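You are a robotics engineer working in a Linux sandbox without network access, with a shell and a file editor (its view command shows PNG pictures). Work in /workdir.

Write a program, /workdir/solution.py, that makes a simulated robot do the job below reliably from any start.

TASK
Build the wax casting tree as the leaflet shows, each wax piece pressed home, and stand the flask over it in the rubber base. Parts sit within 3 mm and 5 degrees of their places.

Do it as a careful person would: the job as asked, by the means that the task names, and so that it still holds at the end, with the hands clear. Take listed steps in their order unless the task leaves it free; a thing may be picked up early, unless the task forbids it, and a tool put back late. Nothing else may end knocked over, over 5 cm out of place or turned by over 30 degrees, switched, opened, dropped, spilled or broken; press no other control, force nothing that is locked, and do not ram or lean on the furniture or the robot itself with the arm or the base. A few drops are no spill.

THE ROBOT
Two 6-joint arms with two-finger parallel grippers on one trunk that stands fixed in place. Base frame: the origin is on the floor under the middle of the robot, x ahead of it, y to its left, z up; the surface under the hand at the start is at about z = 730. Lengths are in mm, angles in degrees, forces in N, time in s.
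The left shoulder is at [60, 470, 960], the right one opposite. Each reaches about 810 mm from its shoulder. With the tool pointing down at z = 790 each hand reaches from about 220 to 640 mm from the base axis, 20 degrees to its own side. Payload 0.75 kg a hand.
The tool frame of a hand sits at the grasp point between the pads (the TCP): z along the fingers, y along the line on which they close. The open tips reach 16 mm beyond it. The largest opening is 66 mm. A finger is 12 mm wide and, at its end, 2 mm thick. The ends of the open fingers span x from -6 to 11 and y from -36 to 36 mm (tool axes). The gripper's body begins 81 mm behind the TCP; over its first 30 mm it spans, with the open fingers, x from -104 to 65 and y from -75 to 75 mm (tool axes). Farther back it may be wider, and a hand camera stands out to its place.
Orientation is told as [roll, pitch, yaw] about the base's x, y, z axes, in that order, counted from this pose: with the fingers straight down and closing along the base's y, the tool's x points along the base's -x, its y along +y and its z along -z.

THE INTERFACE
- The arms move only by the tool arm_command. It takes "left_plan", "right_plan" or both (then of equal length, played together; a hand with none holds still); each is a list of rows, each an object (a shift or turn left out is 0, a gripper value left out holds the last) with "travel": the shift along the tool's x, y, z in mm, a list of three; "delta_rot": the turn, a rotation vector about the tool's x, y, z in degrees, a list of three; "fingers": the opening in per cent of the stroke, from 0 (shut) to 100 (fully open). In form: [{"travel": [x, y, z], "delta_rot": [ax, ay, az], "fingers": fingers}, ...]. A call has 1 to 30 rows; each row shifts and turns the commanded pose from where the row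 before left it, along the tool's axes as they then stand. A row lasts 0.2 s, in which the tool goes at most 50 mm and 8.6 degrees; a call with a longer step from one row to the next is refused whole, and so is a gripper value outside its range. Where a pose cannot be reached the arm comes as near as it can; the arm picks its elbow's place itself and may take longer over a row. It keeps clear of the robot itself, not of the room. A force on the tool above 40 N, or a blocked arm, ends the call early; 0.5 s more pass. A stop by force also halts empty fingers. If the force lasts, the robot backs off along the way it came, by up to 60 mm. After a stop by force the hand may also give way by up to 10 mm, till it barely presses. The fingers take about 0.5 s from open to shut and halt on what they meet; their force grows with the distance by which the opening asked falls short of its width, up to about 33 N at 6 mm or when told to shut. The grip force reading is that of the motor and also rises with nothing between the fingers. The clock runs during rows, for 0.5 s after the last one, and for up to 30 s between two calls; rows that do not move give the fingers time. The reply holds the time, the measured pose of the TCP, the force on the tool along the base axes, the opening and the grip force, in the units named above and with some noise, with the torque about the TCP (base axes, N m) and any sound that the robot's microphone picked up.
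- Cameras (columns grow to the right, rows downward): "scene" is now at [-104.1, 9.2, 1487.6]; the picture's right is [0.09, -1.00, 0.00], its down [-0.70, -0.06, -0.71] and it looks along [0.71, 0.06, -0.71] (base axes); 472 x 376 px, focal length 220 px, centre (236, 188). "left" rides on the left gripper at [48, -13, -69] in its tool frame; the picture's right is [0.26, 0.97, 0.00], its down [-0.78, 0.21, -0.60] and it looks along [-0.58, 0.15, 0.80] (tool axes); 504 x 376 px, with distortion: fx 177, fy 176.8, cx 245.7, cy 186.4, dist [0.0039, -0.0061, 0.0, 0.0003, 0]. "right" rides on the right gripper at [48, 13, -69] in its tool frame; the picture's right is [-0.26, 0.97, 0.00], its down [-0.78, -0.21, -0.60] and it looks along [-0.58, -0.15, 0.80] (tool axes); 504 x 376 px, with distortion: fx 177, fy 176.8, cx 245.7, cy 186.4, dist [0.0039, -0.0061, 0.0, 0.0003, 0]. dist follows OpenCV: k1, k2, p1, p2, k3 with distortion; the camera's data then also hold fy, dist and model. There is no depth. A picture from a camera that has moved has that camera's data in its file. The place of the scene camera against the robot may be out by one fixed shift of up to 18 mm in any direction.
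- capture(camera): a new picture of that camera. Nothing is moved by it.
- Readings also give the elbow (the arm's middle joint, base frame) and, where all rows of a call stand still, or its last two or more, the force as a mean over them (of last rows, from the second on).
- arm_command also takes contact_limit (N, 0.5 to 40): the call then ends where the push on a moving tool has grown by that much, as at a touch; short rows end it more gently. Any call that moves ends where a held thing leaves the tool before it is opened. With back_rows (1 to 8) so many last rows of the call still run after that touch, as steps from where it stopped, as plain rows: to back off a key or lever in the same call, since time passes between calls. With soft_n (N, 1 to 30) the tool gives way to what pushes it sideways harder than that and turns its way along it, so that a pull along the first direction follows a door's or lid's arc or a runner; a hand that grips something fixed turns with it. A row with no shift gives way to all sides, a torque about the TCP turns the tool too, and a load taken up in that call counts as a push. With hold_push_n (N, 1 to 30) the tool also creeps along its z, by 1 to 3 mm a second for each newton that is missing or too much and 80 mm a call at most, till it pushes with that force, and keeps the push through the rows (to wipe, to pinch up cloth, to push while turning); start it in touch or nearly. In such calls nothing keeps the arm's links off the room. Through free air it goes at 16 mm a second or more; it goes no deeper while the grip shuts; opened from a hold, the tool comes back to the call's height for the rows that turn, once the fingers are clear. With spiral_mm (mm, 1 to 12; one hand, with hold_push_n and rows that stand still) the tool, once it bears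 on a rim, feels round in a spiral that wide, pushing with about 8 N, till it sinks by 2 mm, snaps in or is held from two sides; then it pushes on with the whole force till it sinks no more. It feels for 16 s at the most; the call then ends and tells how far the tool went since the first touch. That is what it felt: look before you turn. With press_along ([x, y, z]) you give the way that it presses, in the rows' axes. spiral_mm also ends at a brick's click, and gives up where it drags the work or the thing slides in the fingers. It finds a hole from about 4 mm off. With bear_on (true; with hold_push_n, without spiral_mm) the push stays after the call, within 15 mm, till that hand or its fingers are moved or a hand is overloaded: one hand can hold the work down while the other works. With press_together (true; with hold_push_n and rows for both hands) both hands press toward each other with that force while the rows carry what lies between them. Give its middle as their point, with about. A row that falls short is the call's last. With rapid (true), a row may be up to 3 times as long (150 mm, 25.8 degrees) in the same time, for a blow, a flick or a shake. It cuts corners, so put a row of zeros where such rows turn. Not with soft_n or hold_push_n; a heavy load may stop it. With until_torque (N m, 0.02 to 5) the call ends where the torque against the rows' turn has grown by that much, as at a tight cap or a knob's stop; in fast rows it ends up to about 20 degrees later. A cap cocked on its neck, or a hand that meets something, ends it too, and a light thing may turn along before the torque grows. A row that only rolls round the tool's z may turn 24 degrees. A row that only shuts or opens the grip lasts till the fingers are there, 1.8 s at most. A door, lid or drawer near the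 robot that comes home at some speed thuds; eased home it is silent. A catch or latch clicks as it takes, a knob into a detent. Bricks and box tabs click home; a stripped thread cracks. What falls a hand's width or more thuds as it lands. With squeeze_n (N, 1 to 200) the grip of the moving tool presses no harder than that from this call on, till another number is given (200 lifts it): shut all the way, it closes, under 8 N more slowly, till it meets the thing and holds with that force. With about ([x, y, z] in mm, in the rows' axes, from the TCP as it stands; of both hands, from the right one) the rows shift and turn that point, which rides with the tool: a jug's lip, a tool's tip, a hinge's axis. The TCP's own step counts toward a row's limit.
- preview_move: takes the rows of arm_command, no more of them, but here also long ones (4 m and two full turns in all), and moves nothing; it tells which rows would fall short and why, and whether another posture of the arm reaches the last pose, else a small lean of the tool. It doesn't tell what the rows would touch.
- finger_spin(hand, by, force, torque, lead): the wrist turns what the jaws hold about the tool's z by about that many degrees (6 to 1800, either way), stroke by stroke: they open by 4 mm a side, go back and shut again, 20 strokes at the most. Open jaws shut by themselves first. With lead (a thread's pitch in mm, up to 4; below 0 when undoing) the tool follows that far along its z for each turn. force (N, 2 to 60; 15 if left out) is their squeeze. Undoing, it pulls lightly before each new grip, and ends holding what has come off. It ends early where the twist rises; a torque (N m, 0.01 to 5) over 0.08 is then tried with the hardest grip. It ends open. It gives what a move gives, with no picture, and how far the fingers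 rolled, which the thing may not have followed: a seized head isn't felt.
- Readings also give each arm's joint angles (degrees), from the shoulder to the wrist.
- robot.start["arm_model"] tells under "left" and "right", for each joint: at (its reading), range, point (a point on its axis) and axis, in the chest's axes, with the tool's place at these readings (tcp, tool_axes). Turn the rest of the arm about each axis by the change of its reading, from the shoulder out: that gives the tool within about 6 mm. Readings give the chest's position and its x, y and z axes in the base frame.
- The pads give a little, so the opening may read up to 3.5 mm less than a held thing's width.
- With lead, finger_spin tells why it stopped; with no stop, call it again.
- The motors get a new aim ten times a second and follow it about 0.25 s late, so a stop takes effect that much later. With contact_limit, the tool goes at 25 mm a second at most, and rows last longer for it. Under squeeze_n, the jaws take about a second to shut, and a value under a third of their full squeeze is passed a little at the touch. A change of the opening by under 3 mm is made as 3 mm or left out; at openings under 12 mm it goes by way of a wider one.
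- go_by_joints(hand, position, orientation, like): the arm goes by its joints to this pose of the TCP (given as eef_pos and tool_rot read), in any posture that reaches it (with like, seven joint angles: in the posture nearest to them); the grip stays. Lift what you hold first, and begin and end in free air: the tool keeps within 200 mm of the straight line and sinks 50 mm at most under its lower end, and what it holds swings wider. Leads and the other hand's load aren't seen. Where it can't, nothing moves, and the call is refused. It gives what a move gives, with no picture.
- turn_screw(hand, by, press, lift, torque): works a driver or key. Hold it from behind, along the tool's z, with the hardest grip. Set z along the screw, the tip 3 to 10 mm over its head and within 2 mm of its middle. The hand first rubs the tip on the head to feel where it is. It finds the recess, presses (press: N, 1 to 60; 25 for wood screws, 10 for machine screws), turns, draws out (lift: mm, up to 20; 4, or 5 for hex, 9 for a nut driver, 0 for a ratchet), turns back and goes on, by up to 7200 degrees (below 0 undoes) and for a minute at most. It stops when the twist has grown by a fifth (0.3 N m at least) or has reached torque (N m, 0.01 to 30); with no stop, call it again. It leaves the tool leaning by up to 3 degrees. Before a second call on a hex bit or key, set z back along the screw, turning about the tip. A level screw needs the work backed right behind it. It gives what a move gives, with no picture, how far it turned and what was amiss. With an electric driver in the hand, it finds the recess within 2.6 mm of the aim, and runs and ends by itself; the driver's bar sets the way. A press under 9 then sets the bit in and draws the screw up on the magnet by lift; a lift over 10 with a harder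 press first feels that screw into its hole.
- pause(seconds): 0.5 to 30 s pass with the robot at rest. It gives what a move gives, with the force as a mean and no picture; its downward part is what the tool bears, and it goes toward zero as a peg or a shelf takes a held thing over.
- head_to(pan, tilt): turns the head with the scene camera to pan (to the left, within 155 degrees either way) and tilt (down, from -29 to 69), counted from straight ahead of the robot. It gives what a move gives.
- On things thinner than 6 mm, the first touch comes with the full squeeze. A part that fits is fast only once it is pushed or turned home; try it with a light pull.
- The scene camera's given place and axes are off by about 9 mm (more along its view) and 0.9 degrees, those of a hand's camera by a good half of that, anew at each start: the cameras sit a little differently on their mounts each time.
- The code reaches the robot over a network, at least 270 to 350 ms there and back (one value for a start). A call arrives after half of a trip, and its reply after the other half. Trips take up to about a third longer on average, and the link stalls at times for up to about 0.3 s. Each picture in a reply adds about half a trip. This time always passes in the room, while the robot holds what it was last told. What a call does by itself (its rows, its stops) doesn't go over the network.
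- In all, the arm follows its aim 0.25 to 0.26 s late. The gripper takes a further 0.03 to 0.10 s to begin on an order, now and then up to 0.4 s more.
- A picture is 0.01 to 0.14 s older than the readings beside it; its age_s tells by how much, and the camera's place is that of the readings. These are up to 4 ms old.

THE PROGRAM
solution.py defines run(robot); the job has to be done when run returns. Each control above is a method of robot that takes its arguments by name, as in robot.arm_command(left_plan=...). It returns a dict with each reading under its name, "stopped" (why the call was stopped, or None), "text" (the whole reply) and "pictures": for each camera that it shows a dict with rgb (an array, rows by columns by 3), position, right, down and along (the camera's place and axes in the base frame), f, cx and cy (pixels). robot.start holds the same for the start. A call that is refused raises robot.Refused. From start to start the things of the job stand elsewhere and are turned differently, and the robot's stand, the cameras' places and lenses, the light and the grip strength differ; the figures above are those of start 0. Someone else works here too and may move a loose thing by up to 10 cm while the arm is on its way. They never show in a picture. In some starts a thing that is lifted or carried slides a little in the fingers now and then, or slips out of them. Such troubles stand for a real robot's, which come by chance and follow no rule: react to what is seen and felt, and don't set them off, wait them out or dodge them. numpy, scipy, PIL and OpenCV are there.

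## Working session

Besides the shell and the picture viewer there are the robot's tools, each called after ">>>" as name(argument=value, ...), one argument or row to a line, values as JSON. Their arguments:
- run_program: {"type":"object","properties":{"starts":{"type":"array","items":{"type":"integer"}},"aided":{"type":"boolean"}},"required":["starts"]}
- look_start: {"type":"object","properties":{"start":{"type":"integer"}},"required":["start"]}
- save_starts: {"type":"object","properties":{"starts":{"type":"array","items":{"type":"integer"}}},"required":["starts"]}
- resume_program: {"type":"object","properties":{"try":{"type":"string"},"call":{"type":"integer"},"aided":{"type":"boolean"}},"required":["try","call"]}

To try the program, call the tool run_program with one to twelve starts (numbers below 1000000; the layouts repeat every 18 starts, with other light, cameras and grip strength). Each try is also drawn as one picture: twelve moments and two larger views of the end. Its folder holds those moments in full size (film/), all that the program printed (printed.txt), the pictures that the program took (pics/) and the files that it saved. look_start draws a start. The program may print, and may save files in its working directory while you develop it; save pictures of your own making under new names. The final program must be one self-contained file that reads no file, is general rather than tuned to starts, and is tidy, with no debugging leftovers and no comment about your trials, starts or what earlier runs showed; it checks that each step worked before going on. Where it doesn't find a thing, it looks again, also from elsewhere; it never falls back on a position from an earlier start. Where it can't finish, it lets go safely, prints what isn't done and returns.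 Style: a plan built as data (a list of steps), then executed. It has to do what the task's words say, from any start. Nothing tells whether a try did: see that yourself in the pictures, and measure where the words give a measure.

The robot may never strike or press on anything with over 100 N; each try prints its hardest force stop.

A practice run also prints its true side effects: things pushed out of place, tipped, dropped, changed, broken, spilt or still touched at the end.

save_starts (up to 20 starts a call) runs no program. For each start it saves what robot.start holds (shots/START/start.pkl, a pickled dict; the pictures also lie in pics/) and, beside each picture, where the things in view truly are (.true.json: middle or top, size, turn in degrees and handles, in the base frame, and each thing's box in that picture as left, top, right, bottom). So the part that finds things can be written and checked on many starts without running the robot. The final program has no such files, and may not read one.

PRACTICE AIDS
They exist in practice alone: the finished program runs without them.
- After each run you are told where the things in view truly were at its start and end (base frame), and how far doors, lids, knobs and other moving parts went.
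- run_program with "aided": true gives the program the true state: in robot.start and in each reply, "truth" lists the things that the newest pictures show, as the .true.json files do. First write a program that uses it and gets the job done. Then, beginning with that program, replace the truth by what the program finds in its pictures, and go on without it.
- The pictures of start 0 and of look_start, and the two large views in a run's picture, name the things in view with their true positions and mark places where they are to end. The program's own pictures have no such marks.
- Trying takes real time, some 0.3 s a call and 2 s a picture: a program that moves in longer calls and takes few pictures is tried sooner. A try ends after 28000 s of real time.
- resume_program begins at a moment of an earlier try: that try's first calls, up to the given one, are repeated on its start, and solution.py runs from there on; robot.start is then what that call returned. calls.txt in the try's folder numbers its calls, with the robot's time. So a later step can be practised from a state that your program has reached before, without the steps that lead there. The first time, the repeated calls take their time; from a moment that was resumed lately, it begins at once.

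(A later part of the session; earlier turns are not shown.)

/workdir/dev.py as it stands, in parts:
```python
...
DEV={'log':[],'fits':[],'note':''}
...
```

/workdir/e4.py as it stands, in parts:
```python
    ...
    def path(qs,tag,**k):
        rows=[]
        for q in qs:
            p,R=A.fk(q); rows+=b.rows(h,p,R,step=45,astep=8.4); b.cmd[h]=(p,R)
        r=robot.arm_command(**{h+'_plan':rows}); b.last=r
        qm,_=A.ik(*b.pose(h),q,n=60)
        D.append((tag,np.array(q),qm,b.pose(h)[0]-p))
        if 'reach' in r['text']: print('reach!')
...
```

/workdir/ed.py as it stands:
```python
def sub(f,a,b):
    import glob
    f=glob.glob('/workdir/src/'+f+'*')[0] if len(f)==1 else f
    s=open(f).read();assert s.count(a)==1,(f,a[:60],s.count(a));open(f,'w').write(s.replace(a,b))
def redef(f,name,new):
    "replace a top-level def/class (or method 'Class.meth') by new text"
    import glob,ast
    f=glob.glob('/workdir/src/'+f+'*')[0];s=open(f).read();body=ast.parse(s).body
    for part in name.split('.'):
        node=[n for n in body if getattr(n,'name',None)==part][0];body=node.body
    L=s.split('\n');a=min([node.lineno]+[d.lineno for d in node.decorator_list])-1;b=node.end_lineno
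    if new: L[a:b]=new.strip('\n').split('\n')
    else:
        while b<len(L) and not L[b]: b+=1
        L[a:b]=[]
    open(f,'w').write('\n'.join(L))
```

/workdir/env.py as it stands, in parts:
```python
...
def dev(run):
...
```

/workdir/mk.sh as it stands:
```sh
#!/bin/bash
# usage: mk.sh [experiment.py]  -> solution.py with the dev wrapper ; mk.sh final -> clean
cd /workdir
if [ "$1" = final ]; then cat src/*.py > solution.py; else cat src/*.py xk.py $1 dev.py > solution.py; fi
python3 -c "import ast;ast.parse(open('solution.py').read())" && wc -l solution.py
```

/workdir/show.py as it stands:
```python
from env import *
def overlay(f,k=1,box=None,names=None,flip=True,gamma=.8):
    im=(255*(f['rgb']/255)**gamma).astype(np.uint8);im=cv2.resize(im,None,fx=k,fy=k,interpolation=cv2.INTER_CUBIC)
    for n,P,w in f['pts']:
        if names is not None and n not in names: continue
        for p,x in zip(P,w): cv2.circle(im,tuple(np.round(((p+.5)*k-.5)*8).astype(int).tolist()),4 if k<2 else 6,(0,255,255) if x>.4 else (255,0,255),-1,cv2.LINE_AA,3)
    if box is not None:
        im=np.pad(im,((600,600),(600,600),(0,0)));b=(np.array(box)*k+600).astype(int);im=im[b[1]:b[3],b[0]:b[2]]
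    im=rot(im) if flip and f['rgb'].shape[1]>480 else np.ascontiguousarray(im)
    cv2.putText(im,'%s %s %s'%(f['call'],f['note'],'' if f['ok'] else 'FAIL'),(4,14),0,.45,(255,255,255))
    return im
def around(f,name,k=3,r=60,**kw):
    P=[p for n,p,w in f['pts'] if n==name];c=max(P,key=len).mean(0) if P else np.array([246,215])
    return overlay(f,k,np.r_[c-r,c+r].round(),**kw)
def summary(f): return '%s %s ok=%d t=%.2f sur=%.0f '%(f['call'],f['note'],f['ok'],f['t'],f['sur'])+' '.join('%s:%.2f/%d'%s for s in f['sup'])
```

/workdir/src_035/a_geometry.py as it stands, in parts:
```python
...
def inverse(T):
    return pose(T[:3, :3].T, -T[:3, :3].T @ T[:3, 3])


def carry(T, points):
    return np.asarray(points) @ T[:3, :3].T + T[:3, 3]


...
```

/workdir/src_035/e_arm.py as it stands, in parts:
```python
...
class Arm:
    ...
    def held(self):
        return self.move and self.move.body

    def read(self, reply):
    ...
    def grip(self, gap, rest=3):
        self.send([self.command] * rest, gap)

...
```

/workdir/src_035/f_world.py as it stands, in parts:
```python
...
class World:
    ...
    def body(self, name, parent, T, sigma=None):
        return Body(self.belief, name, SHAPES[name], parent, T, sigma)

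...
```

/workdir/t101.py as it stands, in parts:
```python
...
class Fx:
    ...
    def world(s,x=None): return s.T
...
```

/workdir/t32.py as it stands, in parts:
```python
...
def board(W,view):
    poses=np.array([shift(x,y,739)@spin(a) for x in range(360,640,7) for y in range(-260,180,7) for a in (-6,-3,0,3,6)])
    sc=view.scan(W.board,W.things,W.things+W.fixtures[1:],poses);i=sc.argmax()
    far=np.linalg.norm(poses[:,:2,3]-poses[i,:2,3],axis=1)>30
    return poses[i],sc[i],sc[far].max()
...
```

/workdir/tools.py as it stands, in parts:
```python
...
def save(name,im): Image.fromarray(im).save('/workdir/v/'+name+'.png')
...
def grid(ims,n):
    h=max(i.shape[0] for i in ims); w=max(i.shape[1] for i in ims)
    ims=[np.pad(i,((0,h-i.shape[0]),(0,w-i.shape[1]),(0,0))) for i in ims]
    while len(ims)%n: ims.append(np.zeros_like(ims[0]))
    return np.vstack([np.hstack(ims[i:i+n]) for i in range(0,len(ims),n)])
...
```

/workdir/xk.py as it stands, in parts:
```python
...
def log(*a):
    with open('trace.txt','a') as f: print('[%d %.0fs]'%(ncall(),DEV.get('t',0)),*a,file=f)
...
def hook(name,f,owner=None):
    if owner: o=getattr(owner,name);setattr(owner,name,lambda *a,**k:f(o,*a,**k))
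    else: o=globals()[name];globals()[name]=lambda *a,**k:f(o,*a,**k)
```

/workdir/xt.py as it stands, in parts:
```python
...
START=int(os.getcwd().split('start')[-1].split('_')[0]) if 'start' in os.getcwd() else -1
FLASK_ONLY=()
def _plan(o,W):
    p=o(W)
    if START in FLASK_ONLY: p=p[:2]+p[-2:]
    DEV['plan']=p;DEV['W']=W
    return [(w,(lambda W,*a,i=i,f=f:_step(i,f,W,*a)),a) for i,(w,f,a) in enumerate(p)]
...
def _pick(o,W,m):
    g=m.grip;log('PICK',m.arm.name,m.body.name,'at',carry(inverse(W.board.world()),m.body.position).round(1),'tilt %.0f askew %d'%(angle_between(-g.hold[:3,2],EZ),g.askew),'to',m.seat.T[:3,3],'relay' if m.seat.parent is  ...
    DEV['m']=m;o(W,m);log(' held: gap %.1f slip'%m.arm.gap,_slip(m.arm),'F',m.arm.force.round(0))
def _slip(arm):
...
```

```bash
cd /workdir; cat > e14.py <<'E'
from ed import *
sub('xt.py','''FLASK_ONLY=()
def _plan(o,W):
    p=o(W)
    if START in FLASK_ONLY: p=p[:2]+p[-2:]
''','''exec_cfg=dict(
STEPS={},
DROPS={},
)#CFG
STEPS=exec_cfg['STEPS'].get(START);DROPS=list(exec_cfg['DROPS'].get(START,[]));COUNT={}
def _follow(o,arm,path,gap=None,relax=True):
    if arm.held and DEV.get('drop') is not None and len(path)>9 and np.abs(path[-1]-arm.q).max()>6:
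        k=max(1,int(DEV['drop']*len(path)));DEV['drop']=None;o(arm,path[:k]);log('  DROP at',carry(inverse(DEV['W'].board.world()),arm.held.position).round(0))
        arm.grip(arm.gap+14,rest=4);arm.grip(0,rest=4)
        if k<len(path): return o(arm,path[k:],gap,relax)
        return True
    return o(arm,path,gap,relax)
hook('follow',_follow,Arm)
def _plan(o,W):
    p=o(W)
    if STEPS: p=[p[i] for i in STEPS]
''')
sub('xt.py','''    DEV['m']=m;o(W,m);log(''','''    DEV['m']=m;o(W,m);n=m.body.name
    if not getattr(m.body,'was_picked',0):
        m.body.was_picked=1;COUNT[n]=COUNT.get(n,0)+1
        for d in DROPS:
            if d[:2]==(n,COUNT[n]): DEV['drop']=d[2]
    log(''')
E
python3 e14.py; cat > cfg.py <<'E'
import sys,re
s=open('/workdir/xt.py').read()
s=re.sub(r'exec_cfg=dict\(.*?\)#CFG',lambda m:'exec_cfg=dict(\nSTEPS=%s,\nDROPS=%s,\n)#CFG'%(sys.argv[1],sys.argv[2]),s,flags=re.S)
open('/workdir/xt.py','w').write(s)
E
python3 cfg.py "{57:[0,1,2,3,4,10],62:[0,1,2,3,5,6,10],66:[0,1,2,3,5,7,9,10],64:[0,1,2,3,4,10]}" "{57:[('ring',1,.05),('ring',3,.5)],62:[('leaf',1,.4),('leaf',3,.1)],66:[('red',1,.4),('green',1,.5),('fan',1,.4),('flask',1,.05)],64:[('ring',1,.3),('ring',2,.65),('ring',4,1)]}"; ./mk.sh xt.py
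```

```text
2286 solution.py
```

>>> run_program(
  starts=[57,62,66,64],
  aided=true,
)

```text
start 57: the program ran to its end; ended at 1416 s after 456 calls; force stops 1, the hardest at 40 N; side effects: none; picture: runs/036_start57/film.png
truly, at the start (base frame, mm): steel casting flask middle [494.0, -247.0, 809.0], turned -80.0 degrees; red wax tier middle [350.0, -194.0, 762.0], turned -6.0 degrees; green wax tier middle [340.0, -436.0, 748.0], turned 102.0 degrees; beeswax ring middle [310.0, 210.0, 762.0], turned -90.0 degrees; beeswax ring middle [310.0, 160.0, 762.0], turned -90.0 degrees; beeswax ring middle [310.0, 110.0, 762.0], turned -90.0 degrees; beeswax ring middle [310.0, 60.0, 762.0], turned -90.0 degrees; beeswax leaf middle [400.0, 210.0, 765.0], turned -90.0 degrees; beeswax leaf middle [400.0, 160.0, 765.0], turned -90.0 degrees; beeswax leaf middle [400.0, 110.0, 765.0], turned -90.0 degrees; beeswax leaf middle [400.0, 60.0, 765.0], turned -90.0 degrees; beeswax fan middle [490.0, 110.0, 764.0], turned -90.0 degrees; casting kit board middle [400.0, -80.0, 741.0], turned -90.0 degrees; rubber sprue base middle [420.0, -80.0, 750.0], turned -90.0 degrees; striped cloth middle [415.0, 413.0, 757.0], its own corners [[514.0, 461.0, 748.0], [546.0, 416.0, 744.0], [325.0, 295.0, 730.0], [319.0, 464.0, 730.0]], 29% lying open; casting tree leaflet middle [674.0, 12.0, 863.0], turned -91.0 degrees
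truly, at the end (base frame, mm): steel casting flask middle [494.0, -247.0, 809.0], turned -80.0 degrees; red wax tier middle [419.0, -80.0, 774.0], turned 180.0 degrees; green wax tier middle [340.0, -436.0, 748.0], turned 102.0 degrees; beeswax ring middle [446.0, -80.0, 790.0], turned -89.0 degrees; beeswax ring middle [385.0, -2.0, 743.0], turned -172.0 degrees; beeswax ring middle [392.0, -80.0, 790.0], turned -89.0 degrees; beeswax leaf middle [400.0, 110.0, 765.0], turned -90.0 degrees; beeswax leaf middle [405.0, 55.0, 768.0], turned -79.0 degrees; beeswax fan middle [490.0, 110.0, 764.0], turned -90.0 degrees; striped cloth middle [415.0, 413.0, 757.0], its own corners [[514.0, 461.0, 748.0], [546.0, 416.0, 744.0], [325.0, 295.0, 730.0], [319.0, 464.0, 730.0]], 29% lying open; cloth box middle [350.0, 765.0, 755.0], turned -90.0 degrees; cedar lid middle [597.0, 765.0, 748.0], turned -90.0 degrees
Done: find the board.
Done: find the tiers and the flask.
  ! call 65 None ['heard: snap']
Done: press the red tier into the base.
Done: bring the cups within reach.
Trying again: the ring is not where it was.
  ! call 129 None ['heard: snap']
  ! call 157 None ['heard: snap']
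Trying again: the ring is not where it was.
  ! call 237 None ['heard: snap']
Trying again: the ring cannot be taken to its place.
Trying again: the ring cannot be taken to its place.
  ! call 269 stopped in row 1 (left hand): the force on the tool passed its limit at 40 N (the readings are from after the stop); the commanded pose is now the measured one ['stopped in row 1 (left hand): the force on the tool passed its limit at 40 N (the readings are from after the stop); the commanded pose is now the measured one']
Trying again: the ring is not where it was.
Trying again: the ring cannot be taken to its place.
Trying again: the ring does not go in.
Trying again: the ring sits askew in the fingers.
Trying again: the ring cannot be taken to its place.
Trying again: the left hand has come down on something.
Giving up: the ring cannot be taken to its place. Not done: press the rings into the red cups; take the hands clear.

start 62: the program ran to its end; ended at 399 s after 102 calls; force stops 0; side effects: none; picture: runs/036_start62/film.png
truly, at the start (base frame, mm): steel casting flask middle [479.0, -251.0, 809.0], turned -164.0 degrees; red wax tier middle [314.0, -204.0, 762.0], turned -125.0 degrees; green wax tier middle [297.0, -40.0, 766.0], turned 145.0 degrees; beeswax ring middle [360.0, 260.0, 762.0], turned -90.0 degrees; beeswax ring middle [360.0, 210.0, 762.0], turned -90.0 degrees; beeswax ring middle [360.0, 160.0, 762.0], turned -90.0 degrees; beeswax ring middle [360.0, 110.0, 762.0], turned -90.0 degrees; beeswax leaf middle [450.0, 260.0, 765.0], turned -90.0 degrees; beeswax leaf middle [450.0, 210.0, 765.0], turned -90.0 degrees; beeswax leaf middle [450.0, 160.0, 765.0], turned -90.0 degrees; beeswax leaf middle [450.0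, 110.0, 765.0], turned -90.0 degrees; beeswax fan middle [540.0, 160.0, 764.0], turned -90.0 degrees; rubber sprue base middle [470.0, -30.0, 750.0], turned -90.0 degrees; casting kit board middle [450.0, -30.0, 741.0], turned -90.0 degrees; striped cloth middle [465.0, 463.0, 757.0], its own corners [[564.0, 511.0, 748.0], [596.0, 466.0, 744.0], [375.0, 345.0, 730.0], [369.0, 514.0, 730.0]], 29% lying open; casting tree leaflet middle [728.0, 11.0, 863.0], turned -89.0 degrees
truly, at the end (base frame, mm): steel casting flask middle [479.0, -251.0, 809.0], turned -164.0 degrees; red wax tier middle [389.0, -229.0, 760.0], turned 110.0 degrees; green wax tier middle [297.0, -40.0, 766.0], turned 146.0 degrees; beeswax leaf middle [450.0, 160.0, 765.0], turned -90.0 degrees; beeswax leaf middle [450.0, 110.0, 765.0], turned -90.0 degrees; beeswax fan middle [540.0, 160.0, 764.0], turned -90.0 degrees; striped cloth middle [465.0, 463.0, 757.0], its own corners [[564.0, 511.0, 748.0], [596.0, 466.0, 744.0], [375.0, 345.0, 730.0], [369.0, 514.0, 730.0]], 29% lying open; cloth box middle [400.0, 815.0, 755.0], turned -90.0 degrees
Done: find the board.
Done: find the tiers and the flask.
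Trying again: the red cannot be taken to its place.
Trying again: the red cannot be taken to its place.
Trying again: the red cannot be taken to its place.
Trying again: the red cannot be taken to its place.
Trying again: the red cannot be taken to its place.
Trying again: the red cannot be taken to its place.
Trying again: the red cannot be taken to its place.
Giving up: the red cannot be taken to its place. Not done: press the red tier into the base; bring the cups within reach; press the green tier into the red one; press the leaves into the green cups; take the hands clear.

start 66: the program ran to its end; ended at 1005 s after 365 calls; force stops 0; side effects: none; picture: runs/036_start66/film.png
truly, at the start (base frame, mm): steel casting flask middle [464.0, -207.0, 809.0], turned 14.0 degrees; red wax tier middle [333.0, -1.0, 762.0], turned -168.0 degrees; green wax tier middle [451.0, -351.0, 766.0], turned -56.0 degrees; beeswax ring middle [360.0, 260.0, 762.0], turned -90.0 degrees; beeswax ring middle [360.0, 210.0, 762.0], turned -90.0 degrees; beeswax ring middle [360.0, 160.0, 762.0], turned -90.0 degrees; beeswax ring middle [360.0, 110.0, 762.0], turned -90.0 degrees; beeswax leaf middle [450.0, 260.0, 765.0], turned -90.0 degrees; beeswax leaf middle [450.0, 210.0, 765.0], turned -90.0 degrees; beeswax leaf middle [450.0, 160.0, 765.0], turned -90.0 degrees; beeswax leaf middle [450.0, 110.0, 765.0], turned -90.0 degrees; beeswax fan middle [540.0, 160.0, 764.0], turned -90.0 degrees; casting kit board middle [450.0, -30.0, 741.0], turned -90.0 degrees; rubber sprue base middle [470.0, -30.0, 750.0], turned -90.0 degrees; striped cloth middle [465.0, 463.0, 757.0], its own corners [[564.0, 511.0, 748.0], [596.0, 466.0, 744.0],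 [375.0, 345.0, 730.0], [369.0, 514.0, 730.0]], 29% lying open
truly, at the end (base frame, mm): steel casting flask middle [464.0, -207.0, 809.0], turned 14.0 degrees; red wax tier middle [470.0, -30.0, 774.0], turned -180.0 degrees; green wax tier middle [463.0, -188.0, 757.0], turned 62.0 degrees; beeswax ring middle [360.0, 260.0, 762.0], turned -90.0 degrees; beeswax ring middle [360.0, 210.0, 762.0], turned -90.0 degrees; beeswax ring middle [360.0, 160.0, 762.0], turned -90.0 degrees; beeswax ring middle [360.0, 110.0, 762.0], turned -90.0 degrees; beeswax leaf middle [450.0, 260.0, 765.0], turned -90.0 degrees; beeswax leaf middle [450.0, 210.0, 765.0], turned -90.0 degrees; beeswax leaf middle [450.0, 160.0, 765.0], turned -90.0 degrees; beeswax leaf middle [450.0, 110.0, 765.0], turned -90.0 degrees; beeswax fan middle [540.0, 160.0, 764.0], turned -90.0 degrees; striped cloth middle [465.0, 463.0, 757.0], its own corners [[564.0, 511.0, 748.0], [596.0, 466.0, 744.0], [375.0, 345.0, 730.0], [369.0, 514.0, 730.0]], 29% lying open; cloth box middle [400.0, 815.0, 755.0], turned -90.0 degrees
Done: find the board.
Done: find the tiers and the flask.
Trying again: the red is not where it was.
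  ! call 82 None ['heard: snap']
Done: press the red tier into the base.
Done: bring the cups within reach.
  ! call 102 None ['heard: thud']
Trying again: the green is not where it was.
Trying again: the green is nowhere to be seen.
Trying again: the green is nowhere to be seen.
Trying again: the green is nowhere to be seen.
Trying again: the green is nowhere to be seen.
Trying again: the green is nowhere to be seen.
Trying again: the green is nowhere to be seen.
Giving up: the green cannot be taken to its place. Not done: press the green tier into the red one; press the fan into the top; stand the flask in the base; take the hands clear.

start 64: the program ran to its end; ended at 1983 s after 602 calls; force stops 0; side effects: none; picture: runs/036_start64/film.png
truly, at the start (base frame, mm): steel casting flask middle [500.0, -265.0, 809.0], turned 118.0 degrees; red wax tier middle [268.0, -130.0, 750.0], turned 38.0 degrees; green wax tier middle [361.0, 34.0, 766.0], turned 130.0 degrees; beeswax ring middle [360.0, 310.0, 762.0], turned -90.0 degrees; beeswax ring middle [360.0, 260.0, 762.0], turned -90.0 degrees; beeswax ring middle [360.0, 210.0, 762.0], turned -90.0 degrees; beeswax ring middle [360.0, 160.0, 762.0], turned -90.0 degrees; beeswax leaf middle [450.0, 310.0, 765.0], turned -90.0 degrees; beeswax leaf middle [450.0, 260.0, 765.0], turned -90.0 degrees; beeswax leaf middle [450.0, 210.0, 765.0], turned -90.0 degrees; beeswax leaf middle [450.0, 160.0, 765.0], turned -90.0 degrees; beeswax fan middle [540.0, 210.0, 764.0], turned -90.0 degrees; rubber sprue base middle [470.0, 20.0, 750.0], turned -90.0 degrees; casting kit board middle [450.0, 20.0, 741.0], turned -90.0 degrees; striped cloth middle [465.0, 513.0, 757.0], its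 own corners [[564.0, 561.0, 748.0], [596.0, 516.0, 744.0], [375.0, 395.0, 730.0], [369.0, 564.0, 730.0]], 29% lying open; casting tree leaflet middle [728.0, 109.0, 863.0], turned -90.0 degrees
truly, at the end (base frame, mm): steel casting flask middle [500.0, -265.0, 809.0], turned 118.0 degrees; red wax tier middle [469.0, 20.0, 774.0], turned -91.0 degrees; green wax tier middle [361.0, 34.0, 766.0], turned 130.0 degrees; beeswax ring middle [468.0, -7.0, 790.0], turned -91.0 degrees; beeswax leaf middle [450.0, 210.0, 765.0], turned -90.0 degrees; beeswax leaf middle [450.0, 160.0, 765.0], turned -104.0 degrees; beeswax fan middle [540.0, 210.0, 764.0], turned -90.0 degrees; striped cloth middle [465.0, 513.0, 757.0], its own corners [[564.0, 561.0, 748.0], [596.0, 516.0, 744.0], [375.0, 395.0, 730.0], [369.0, 564.0, 730.0]], 29% lying open
Done: find the board.
Done: find the tiers and the flask.
  ! call 66 None ['heard: snap']
Done: press the red tier into the base.
Done: bring the cups within reach.
Trying again: the ring is not where it was.
Trying again: the ring is not where it was.
Trying again: the ring sits askew in the fingers.
Trying again: the ring sits askew in the fingers.
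  ! call 282 None ['heard: snap']
Trying again: the ring is not where it was.
Trying again: the left hand has come down on something.
Trying again: the ring sits askew in the fingers.
Trying again: the ring sits askew in the fingers.
Trying again: the ring is not where it was.
Trying again: the ring is not where it was.
Giving up: the ring is nowhere to be seen. Not done: press the rings into the red cups; take the hands clear.
```

```bash
cd /workdir; cut -c1-200 runs/036_start62/trace.txt | head -40; echo; cut -c1-200 runs/035_start62/trace.txt | head -16
```

```text
[0 0s] === step 0 find the board cpu 1
[13 35s] === step 1 find the tiers and the flask cpu 7
[13 35s] STASH
[18 50s]  inspect flask [   8. -228.   70.] True [   8.6 -221.2   -0.4   -0.7   -0.1 -163.8] world [ 473.6 -251.1  811.5] sup 0.62/180
[25 72s]  inspect green [-162.  -12.   13.] True [-173.1  -10.2    0.2    0.4   -0.2   55.8] world [292.9 -40.7 768.5] sup 0.68/292
[32 104s]  inspect red [-150. -178.   13.] False [ -85.8 -211.7   -4.   -20.    24.3   23.7] world [ 387.8 -233.2  756.4] sup 0.32/43
[40 138s]  inspect red [ -78. -192.   13.] True [ -72.3 -186.2   37.6  106.5  -86.6    5.5] world [ 385.7 -230.   761.7] sup 0.93/200
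[40 138s] === step 2 press the red tier into the base cpu 22
[40 138s] STASH
[40 138s]   TROUBLE the red cannot be taken to its place
[49 176s]  inspect red [ -72. -202.   13.] True [ -72.4 -186.1   37.7  106.3  -86.6    5.4] world [ 385.5 -230.   762. ] sup 0.88/159
[49 176s]   TROUBLE the red cannot be taken to its place
[57 212s]  inspect red [ -72. -202.   13.] True [ -72.4 -186.1   37.6   14.7 -145.8   44.4] world [ 385.5 -230.   761.9] sup 0.86/195
[57 212s]   TROUBLE the red cannot be taken to its place
[65 245s]  inspect red [ -72. -202.   13.] True [ -72.2 -185.7   37.1   14.6 -145.9   44.4] world [ 385.8 -229.5  761.2] sup 0.88/175
[65 245s]   TROUBLE the red cannot be taken to its place
[73 278s]  inspect red [ -72. -202.   13.] True [ -72.3 -186.5   38.2  103.8  127.2  -63.2] world [ 385.7 -230.3  762.1] sup 0.87/209
[73 278s]   TROUBLE the red cannot be taken to its place
[82 314s]  inspect red [ -72. -202.   13.] True [ -72.2 -185.8   37.3  142.2   14.1  -35.5] world [ 385.7 -229.7  761.3] sup 0.86/174
[82 314s]   TROUBLE the red cannot be taken to its place
[91 350s]  inspect red [ -72. -202.   13.] True [ -72.2 -185.4   36.9   14.2 -146.    44.4] world [ 385.7 -229.4  760.9] sup 0.89/159
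[91 350s]   TROUBLE the red cannot be taken to its place
[100 386s]  inspect red [ -72. -202.   13.] True [ -72.2 -186.1   37.7  142.8   14.5  -35.2] world [ 385.7 -229.9  761.5] sup 0.90/174
[100 386s]   TROUBLE the red cannot be taken to its place

[0 0s] === step 0 find the board cpu 1
[13 37s] === step 1 find the tiers and the flask cpu 8
[13 37s] STASH
[18 53s]  inspect flask [  11. -225.   70.] True [   8.9 -221.    -0.7   -0.7   -0.2 -163.8] world [ 473.7 -251.6  811.1] sup 0.68/165
[25 76s]  inspect green [-162.  -12.   13.] True [-173.2   -9.6    0.3    0.2    0.7 -124.4] world [293.  -40.4 768.2] sup 0.68/289
[33 108s]  inspect red [-148. -180.   13.] True [-156.7 -172.1   -2.     4.4   -1.2   54.8] world [ 310.3 -205.1  761.3] sup 0.53/351
[33 108s] === step 2 press the red tier into the base cpu 22
[33 108s] STASH
[33 108s] PICK right red at [-156.7 -172.1   -2. ] tilt 35 askew 0 to [ 0.  0. 13.]    cpu 22
[36 124s]   confirm red sup 0.64/326 moved [-0.6 -0.8  1.  -0.7  1.3  0.4]
[38 128s]   confirm red sup 0.75/399 moved [-0.  -0.3  0.3 -0.7  0.6  0.1]
[40 132s]   confirm red sup 0.80/389 moved [-0.3 -0.   0.1 -0.3  0.3 -0. ]
[42 137s]  shut: off [ 0.1 -0.4  0.9 -0.3  0.4  0.2] gap 12.4 F [-1. -4. -0.]
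[44 140s]   study 1 sup 0.80/347 f1.00 at [ 155.8  172.5   13.2   -1.4   -0.8 -125.2] sd [0.27 0.73 0.47] slip [-1.1 -0.   0.7 -0.1 -2.1 -0.3]
[44 140s]  held: gap 12.4 slip [-1.1 -0.   0.7 -0.1 -2.1 -0.3] F [ 1.  3. -0.]
[48 165s]   observer True [-163.   40.   91.] own [-12. -84. 117.]
```

View /workdir/runs/036_start62/film.png

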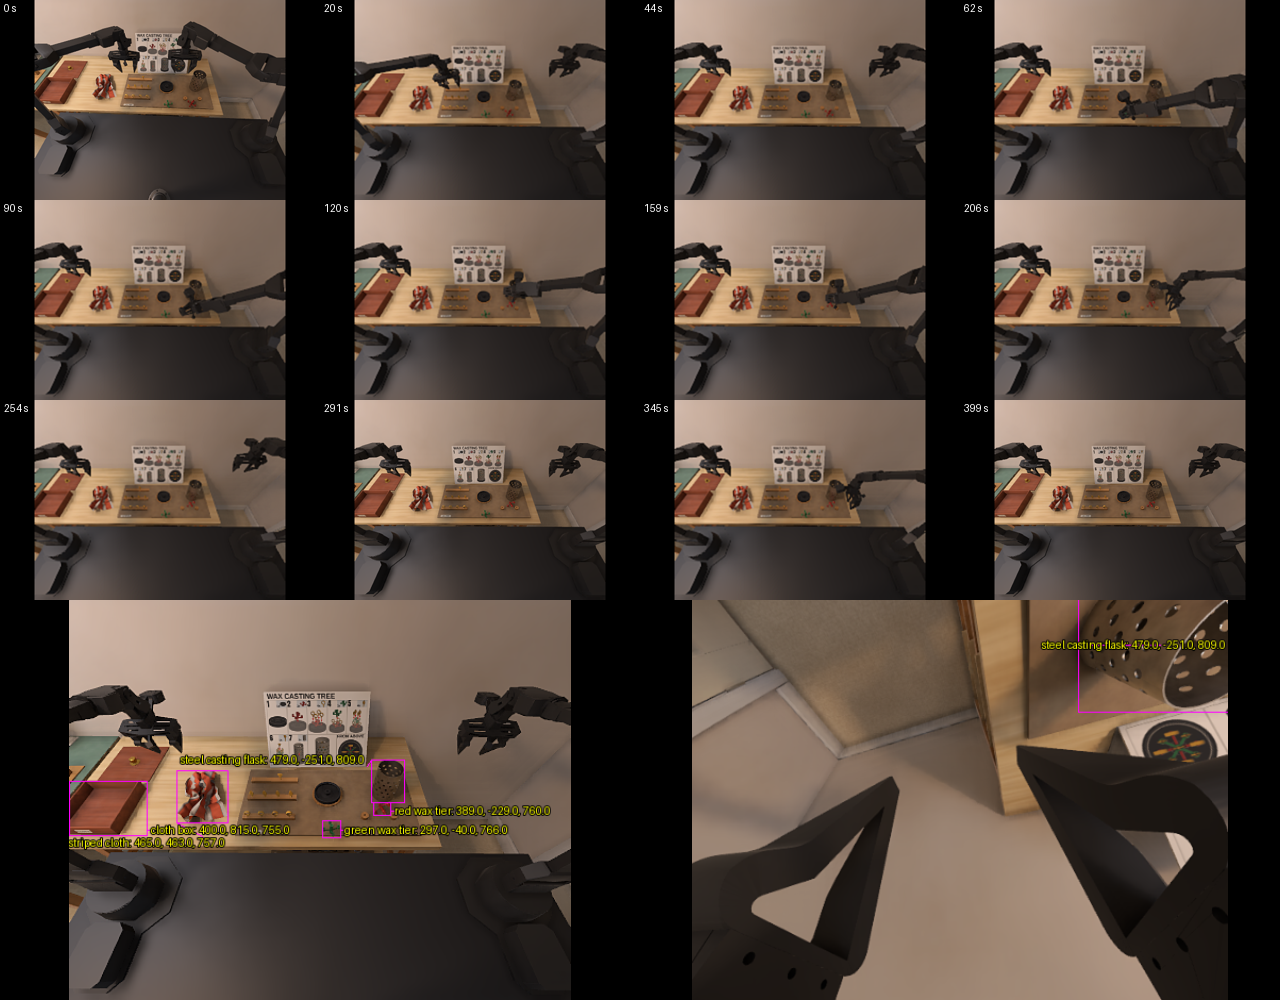

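```bash
cd /workdir; export OMP_NUM_THREADS=1 OPENBLAS_NUM_THREADS=1; cat > t107.py <<'E'
from show import *
D=dev('036_start62')
for i in range(13,42):
    n,k,r=D['log'][i];T=[t for t in r.get('truth',[]) if t['name'].startswith('red')]
    print(i,n,r.get('time_s'),r.get('right_eef_pos'),r.get('right_force'),r.get('heard'),[(t['centre'],t['yaw']) for t in T])
F=[f for f in D['fits'] if 26<=f['call']<=40];seen={}
for f in F: seen[f['call']]=f
save('a',grid([overlay(f,1) for f in seen.values()],3))
E
python3 t107.py
```

```text
13 capture None None None None [([314.0, -204.0, 762.0], -125.0)]
14 arm_command 40.2 [467.6, -181.4, 939.4] [3.9, 3.0, -0.5] None [([314.0, -204.0, 762.0], -125.0)]
15 arm_command 44.2 [453.3, -468.8, 988.2] [-1.6, 0.7, -0.3] None [([314.0, -204.0, 762.0], -125.0)]
16 capture None None None None [([314.0, -204.0, 762.0], -125.0)]
17 arm_command 50.1 [361.9, -302.9, 926.1] [4.1, 1.1, 1.8] None [([314.0, -204.0, 762.0], -125.0)]
18 capture None None None None [([314.0, -204.0, 762.0], -125.0)]
19 arm_command 54.6 [452.2, -469.3, 988.8] [-2.2, 0.3, 1.5] None [([314.0, -204.0, 762.0], -125.0)]
20 capture None None None None [([314.0, -204.0, 762.0], -125.0)]
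21 arm_command 62.3 [286.3, -40.9, 834.4] [0.4, -4.8, -0.8] None [([314.0, -204.0, 762.0], -125.0)]
22 capture None None None None [([314.0, -204.0, 762.0], -125.0)]
23 arm_command 70.5 [356.5, -54.5, 848.9] [-8.3, -7.7, 1.9] None [([314.0, -204.0, 762.0], -125.0)]
24 arm_command 72.5 [354.5, -58.5, 830.0] [2.3, 0.9, 0.9] None [([314.0, -204.0, 762.0], -125.0)]
25 capture None None None None [([314.0, -204.0, 762.0], -125.0)]
26 arm_command 82.0 [452.8, -469.7, 987.0] [-4.9, -0.1, -2.4] None [([314.0, -204.0, 762.0], -125.0)]
27 capture None None None None [([314.0, -204.0, 762.0], -125.0)]
28 arm_command 89.9 [293.7, -157.5, 831.0] [-0.3, -3.3, -0.9] None [([389.0, -229.0, 760.0], 110.0)]
29 capture None None None None [([389.0, -229.0, 760.0], 110.0)]
30 arm_command 98.8 [314.6, -246.2, 894.0] [-8.3, -4.9, -0.7] None [([389.0, -229.0, 760.0], 110.0)]
31 arm_command 104.5 [279.1, -223.4, 831.8] [0.2, -0.5, 1.4] None [([389.0, -229.0, 760.0], 110.0)]
32 capture None None None None [([389.0, -229.0, 760.0], 110.0)]
33 arm_command 111.4 [276.7, -264.7, 950.7] [-2.2, -2.9, 1.0] None [([389.0, -229.0, 760.0], 110.0)]
34 capture None None None None [([389.0, -229.0, 760.0], 110.0)]
35 arm_command 119.7 [376.0, -220.9, 877.6] [-4.2, -6.1, 2.8] None [([389.0, -229.0, 760.0], 110.0)]
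36 arm_command 122.5 [371.1, -217.7, 835.9] [1.1, 3.8, -0.2] None [([389.0, -229.0, 760.0], 110.0)]
37 capture None None None None [([389.0, -229.0, 760.0], 110.0)]
38 arm_command 131.6 [330.2, -296.5, 889.2] [8.9, 5.8, -3.6] None [([389.0, -229.0, 760.0], 110.0)]
39 arm_command 137.9 [319.4, -288.6, 854.6] [-6.4, -0.4, -1.8] None [([389.0, -229.0, 760.0], 110.0)]
40 capture None None None None [([389.0, -229.0, 760.0], 110.0)]
41 arm_command 148.2 [442.2, -465.3, 1045.6] [3.0, -0.2, -2.8] None [([389.0, -229.0, 760.0], 110.0)]
```

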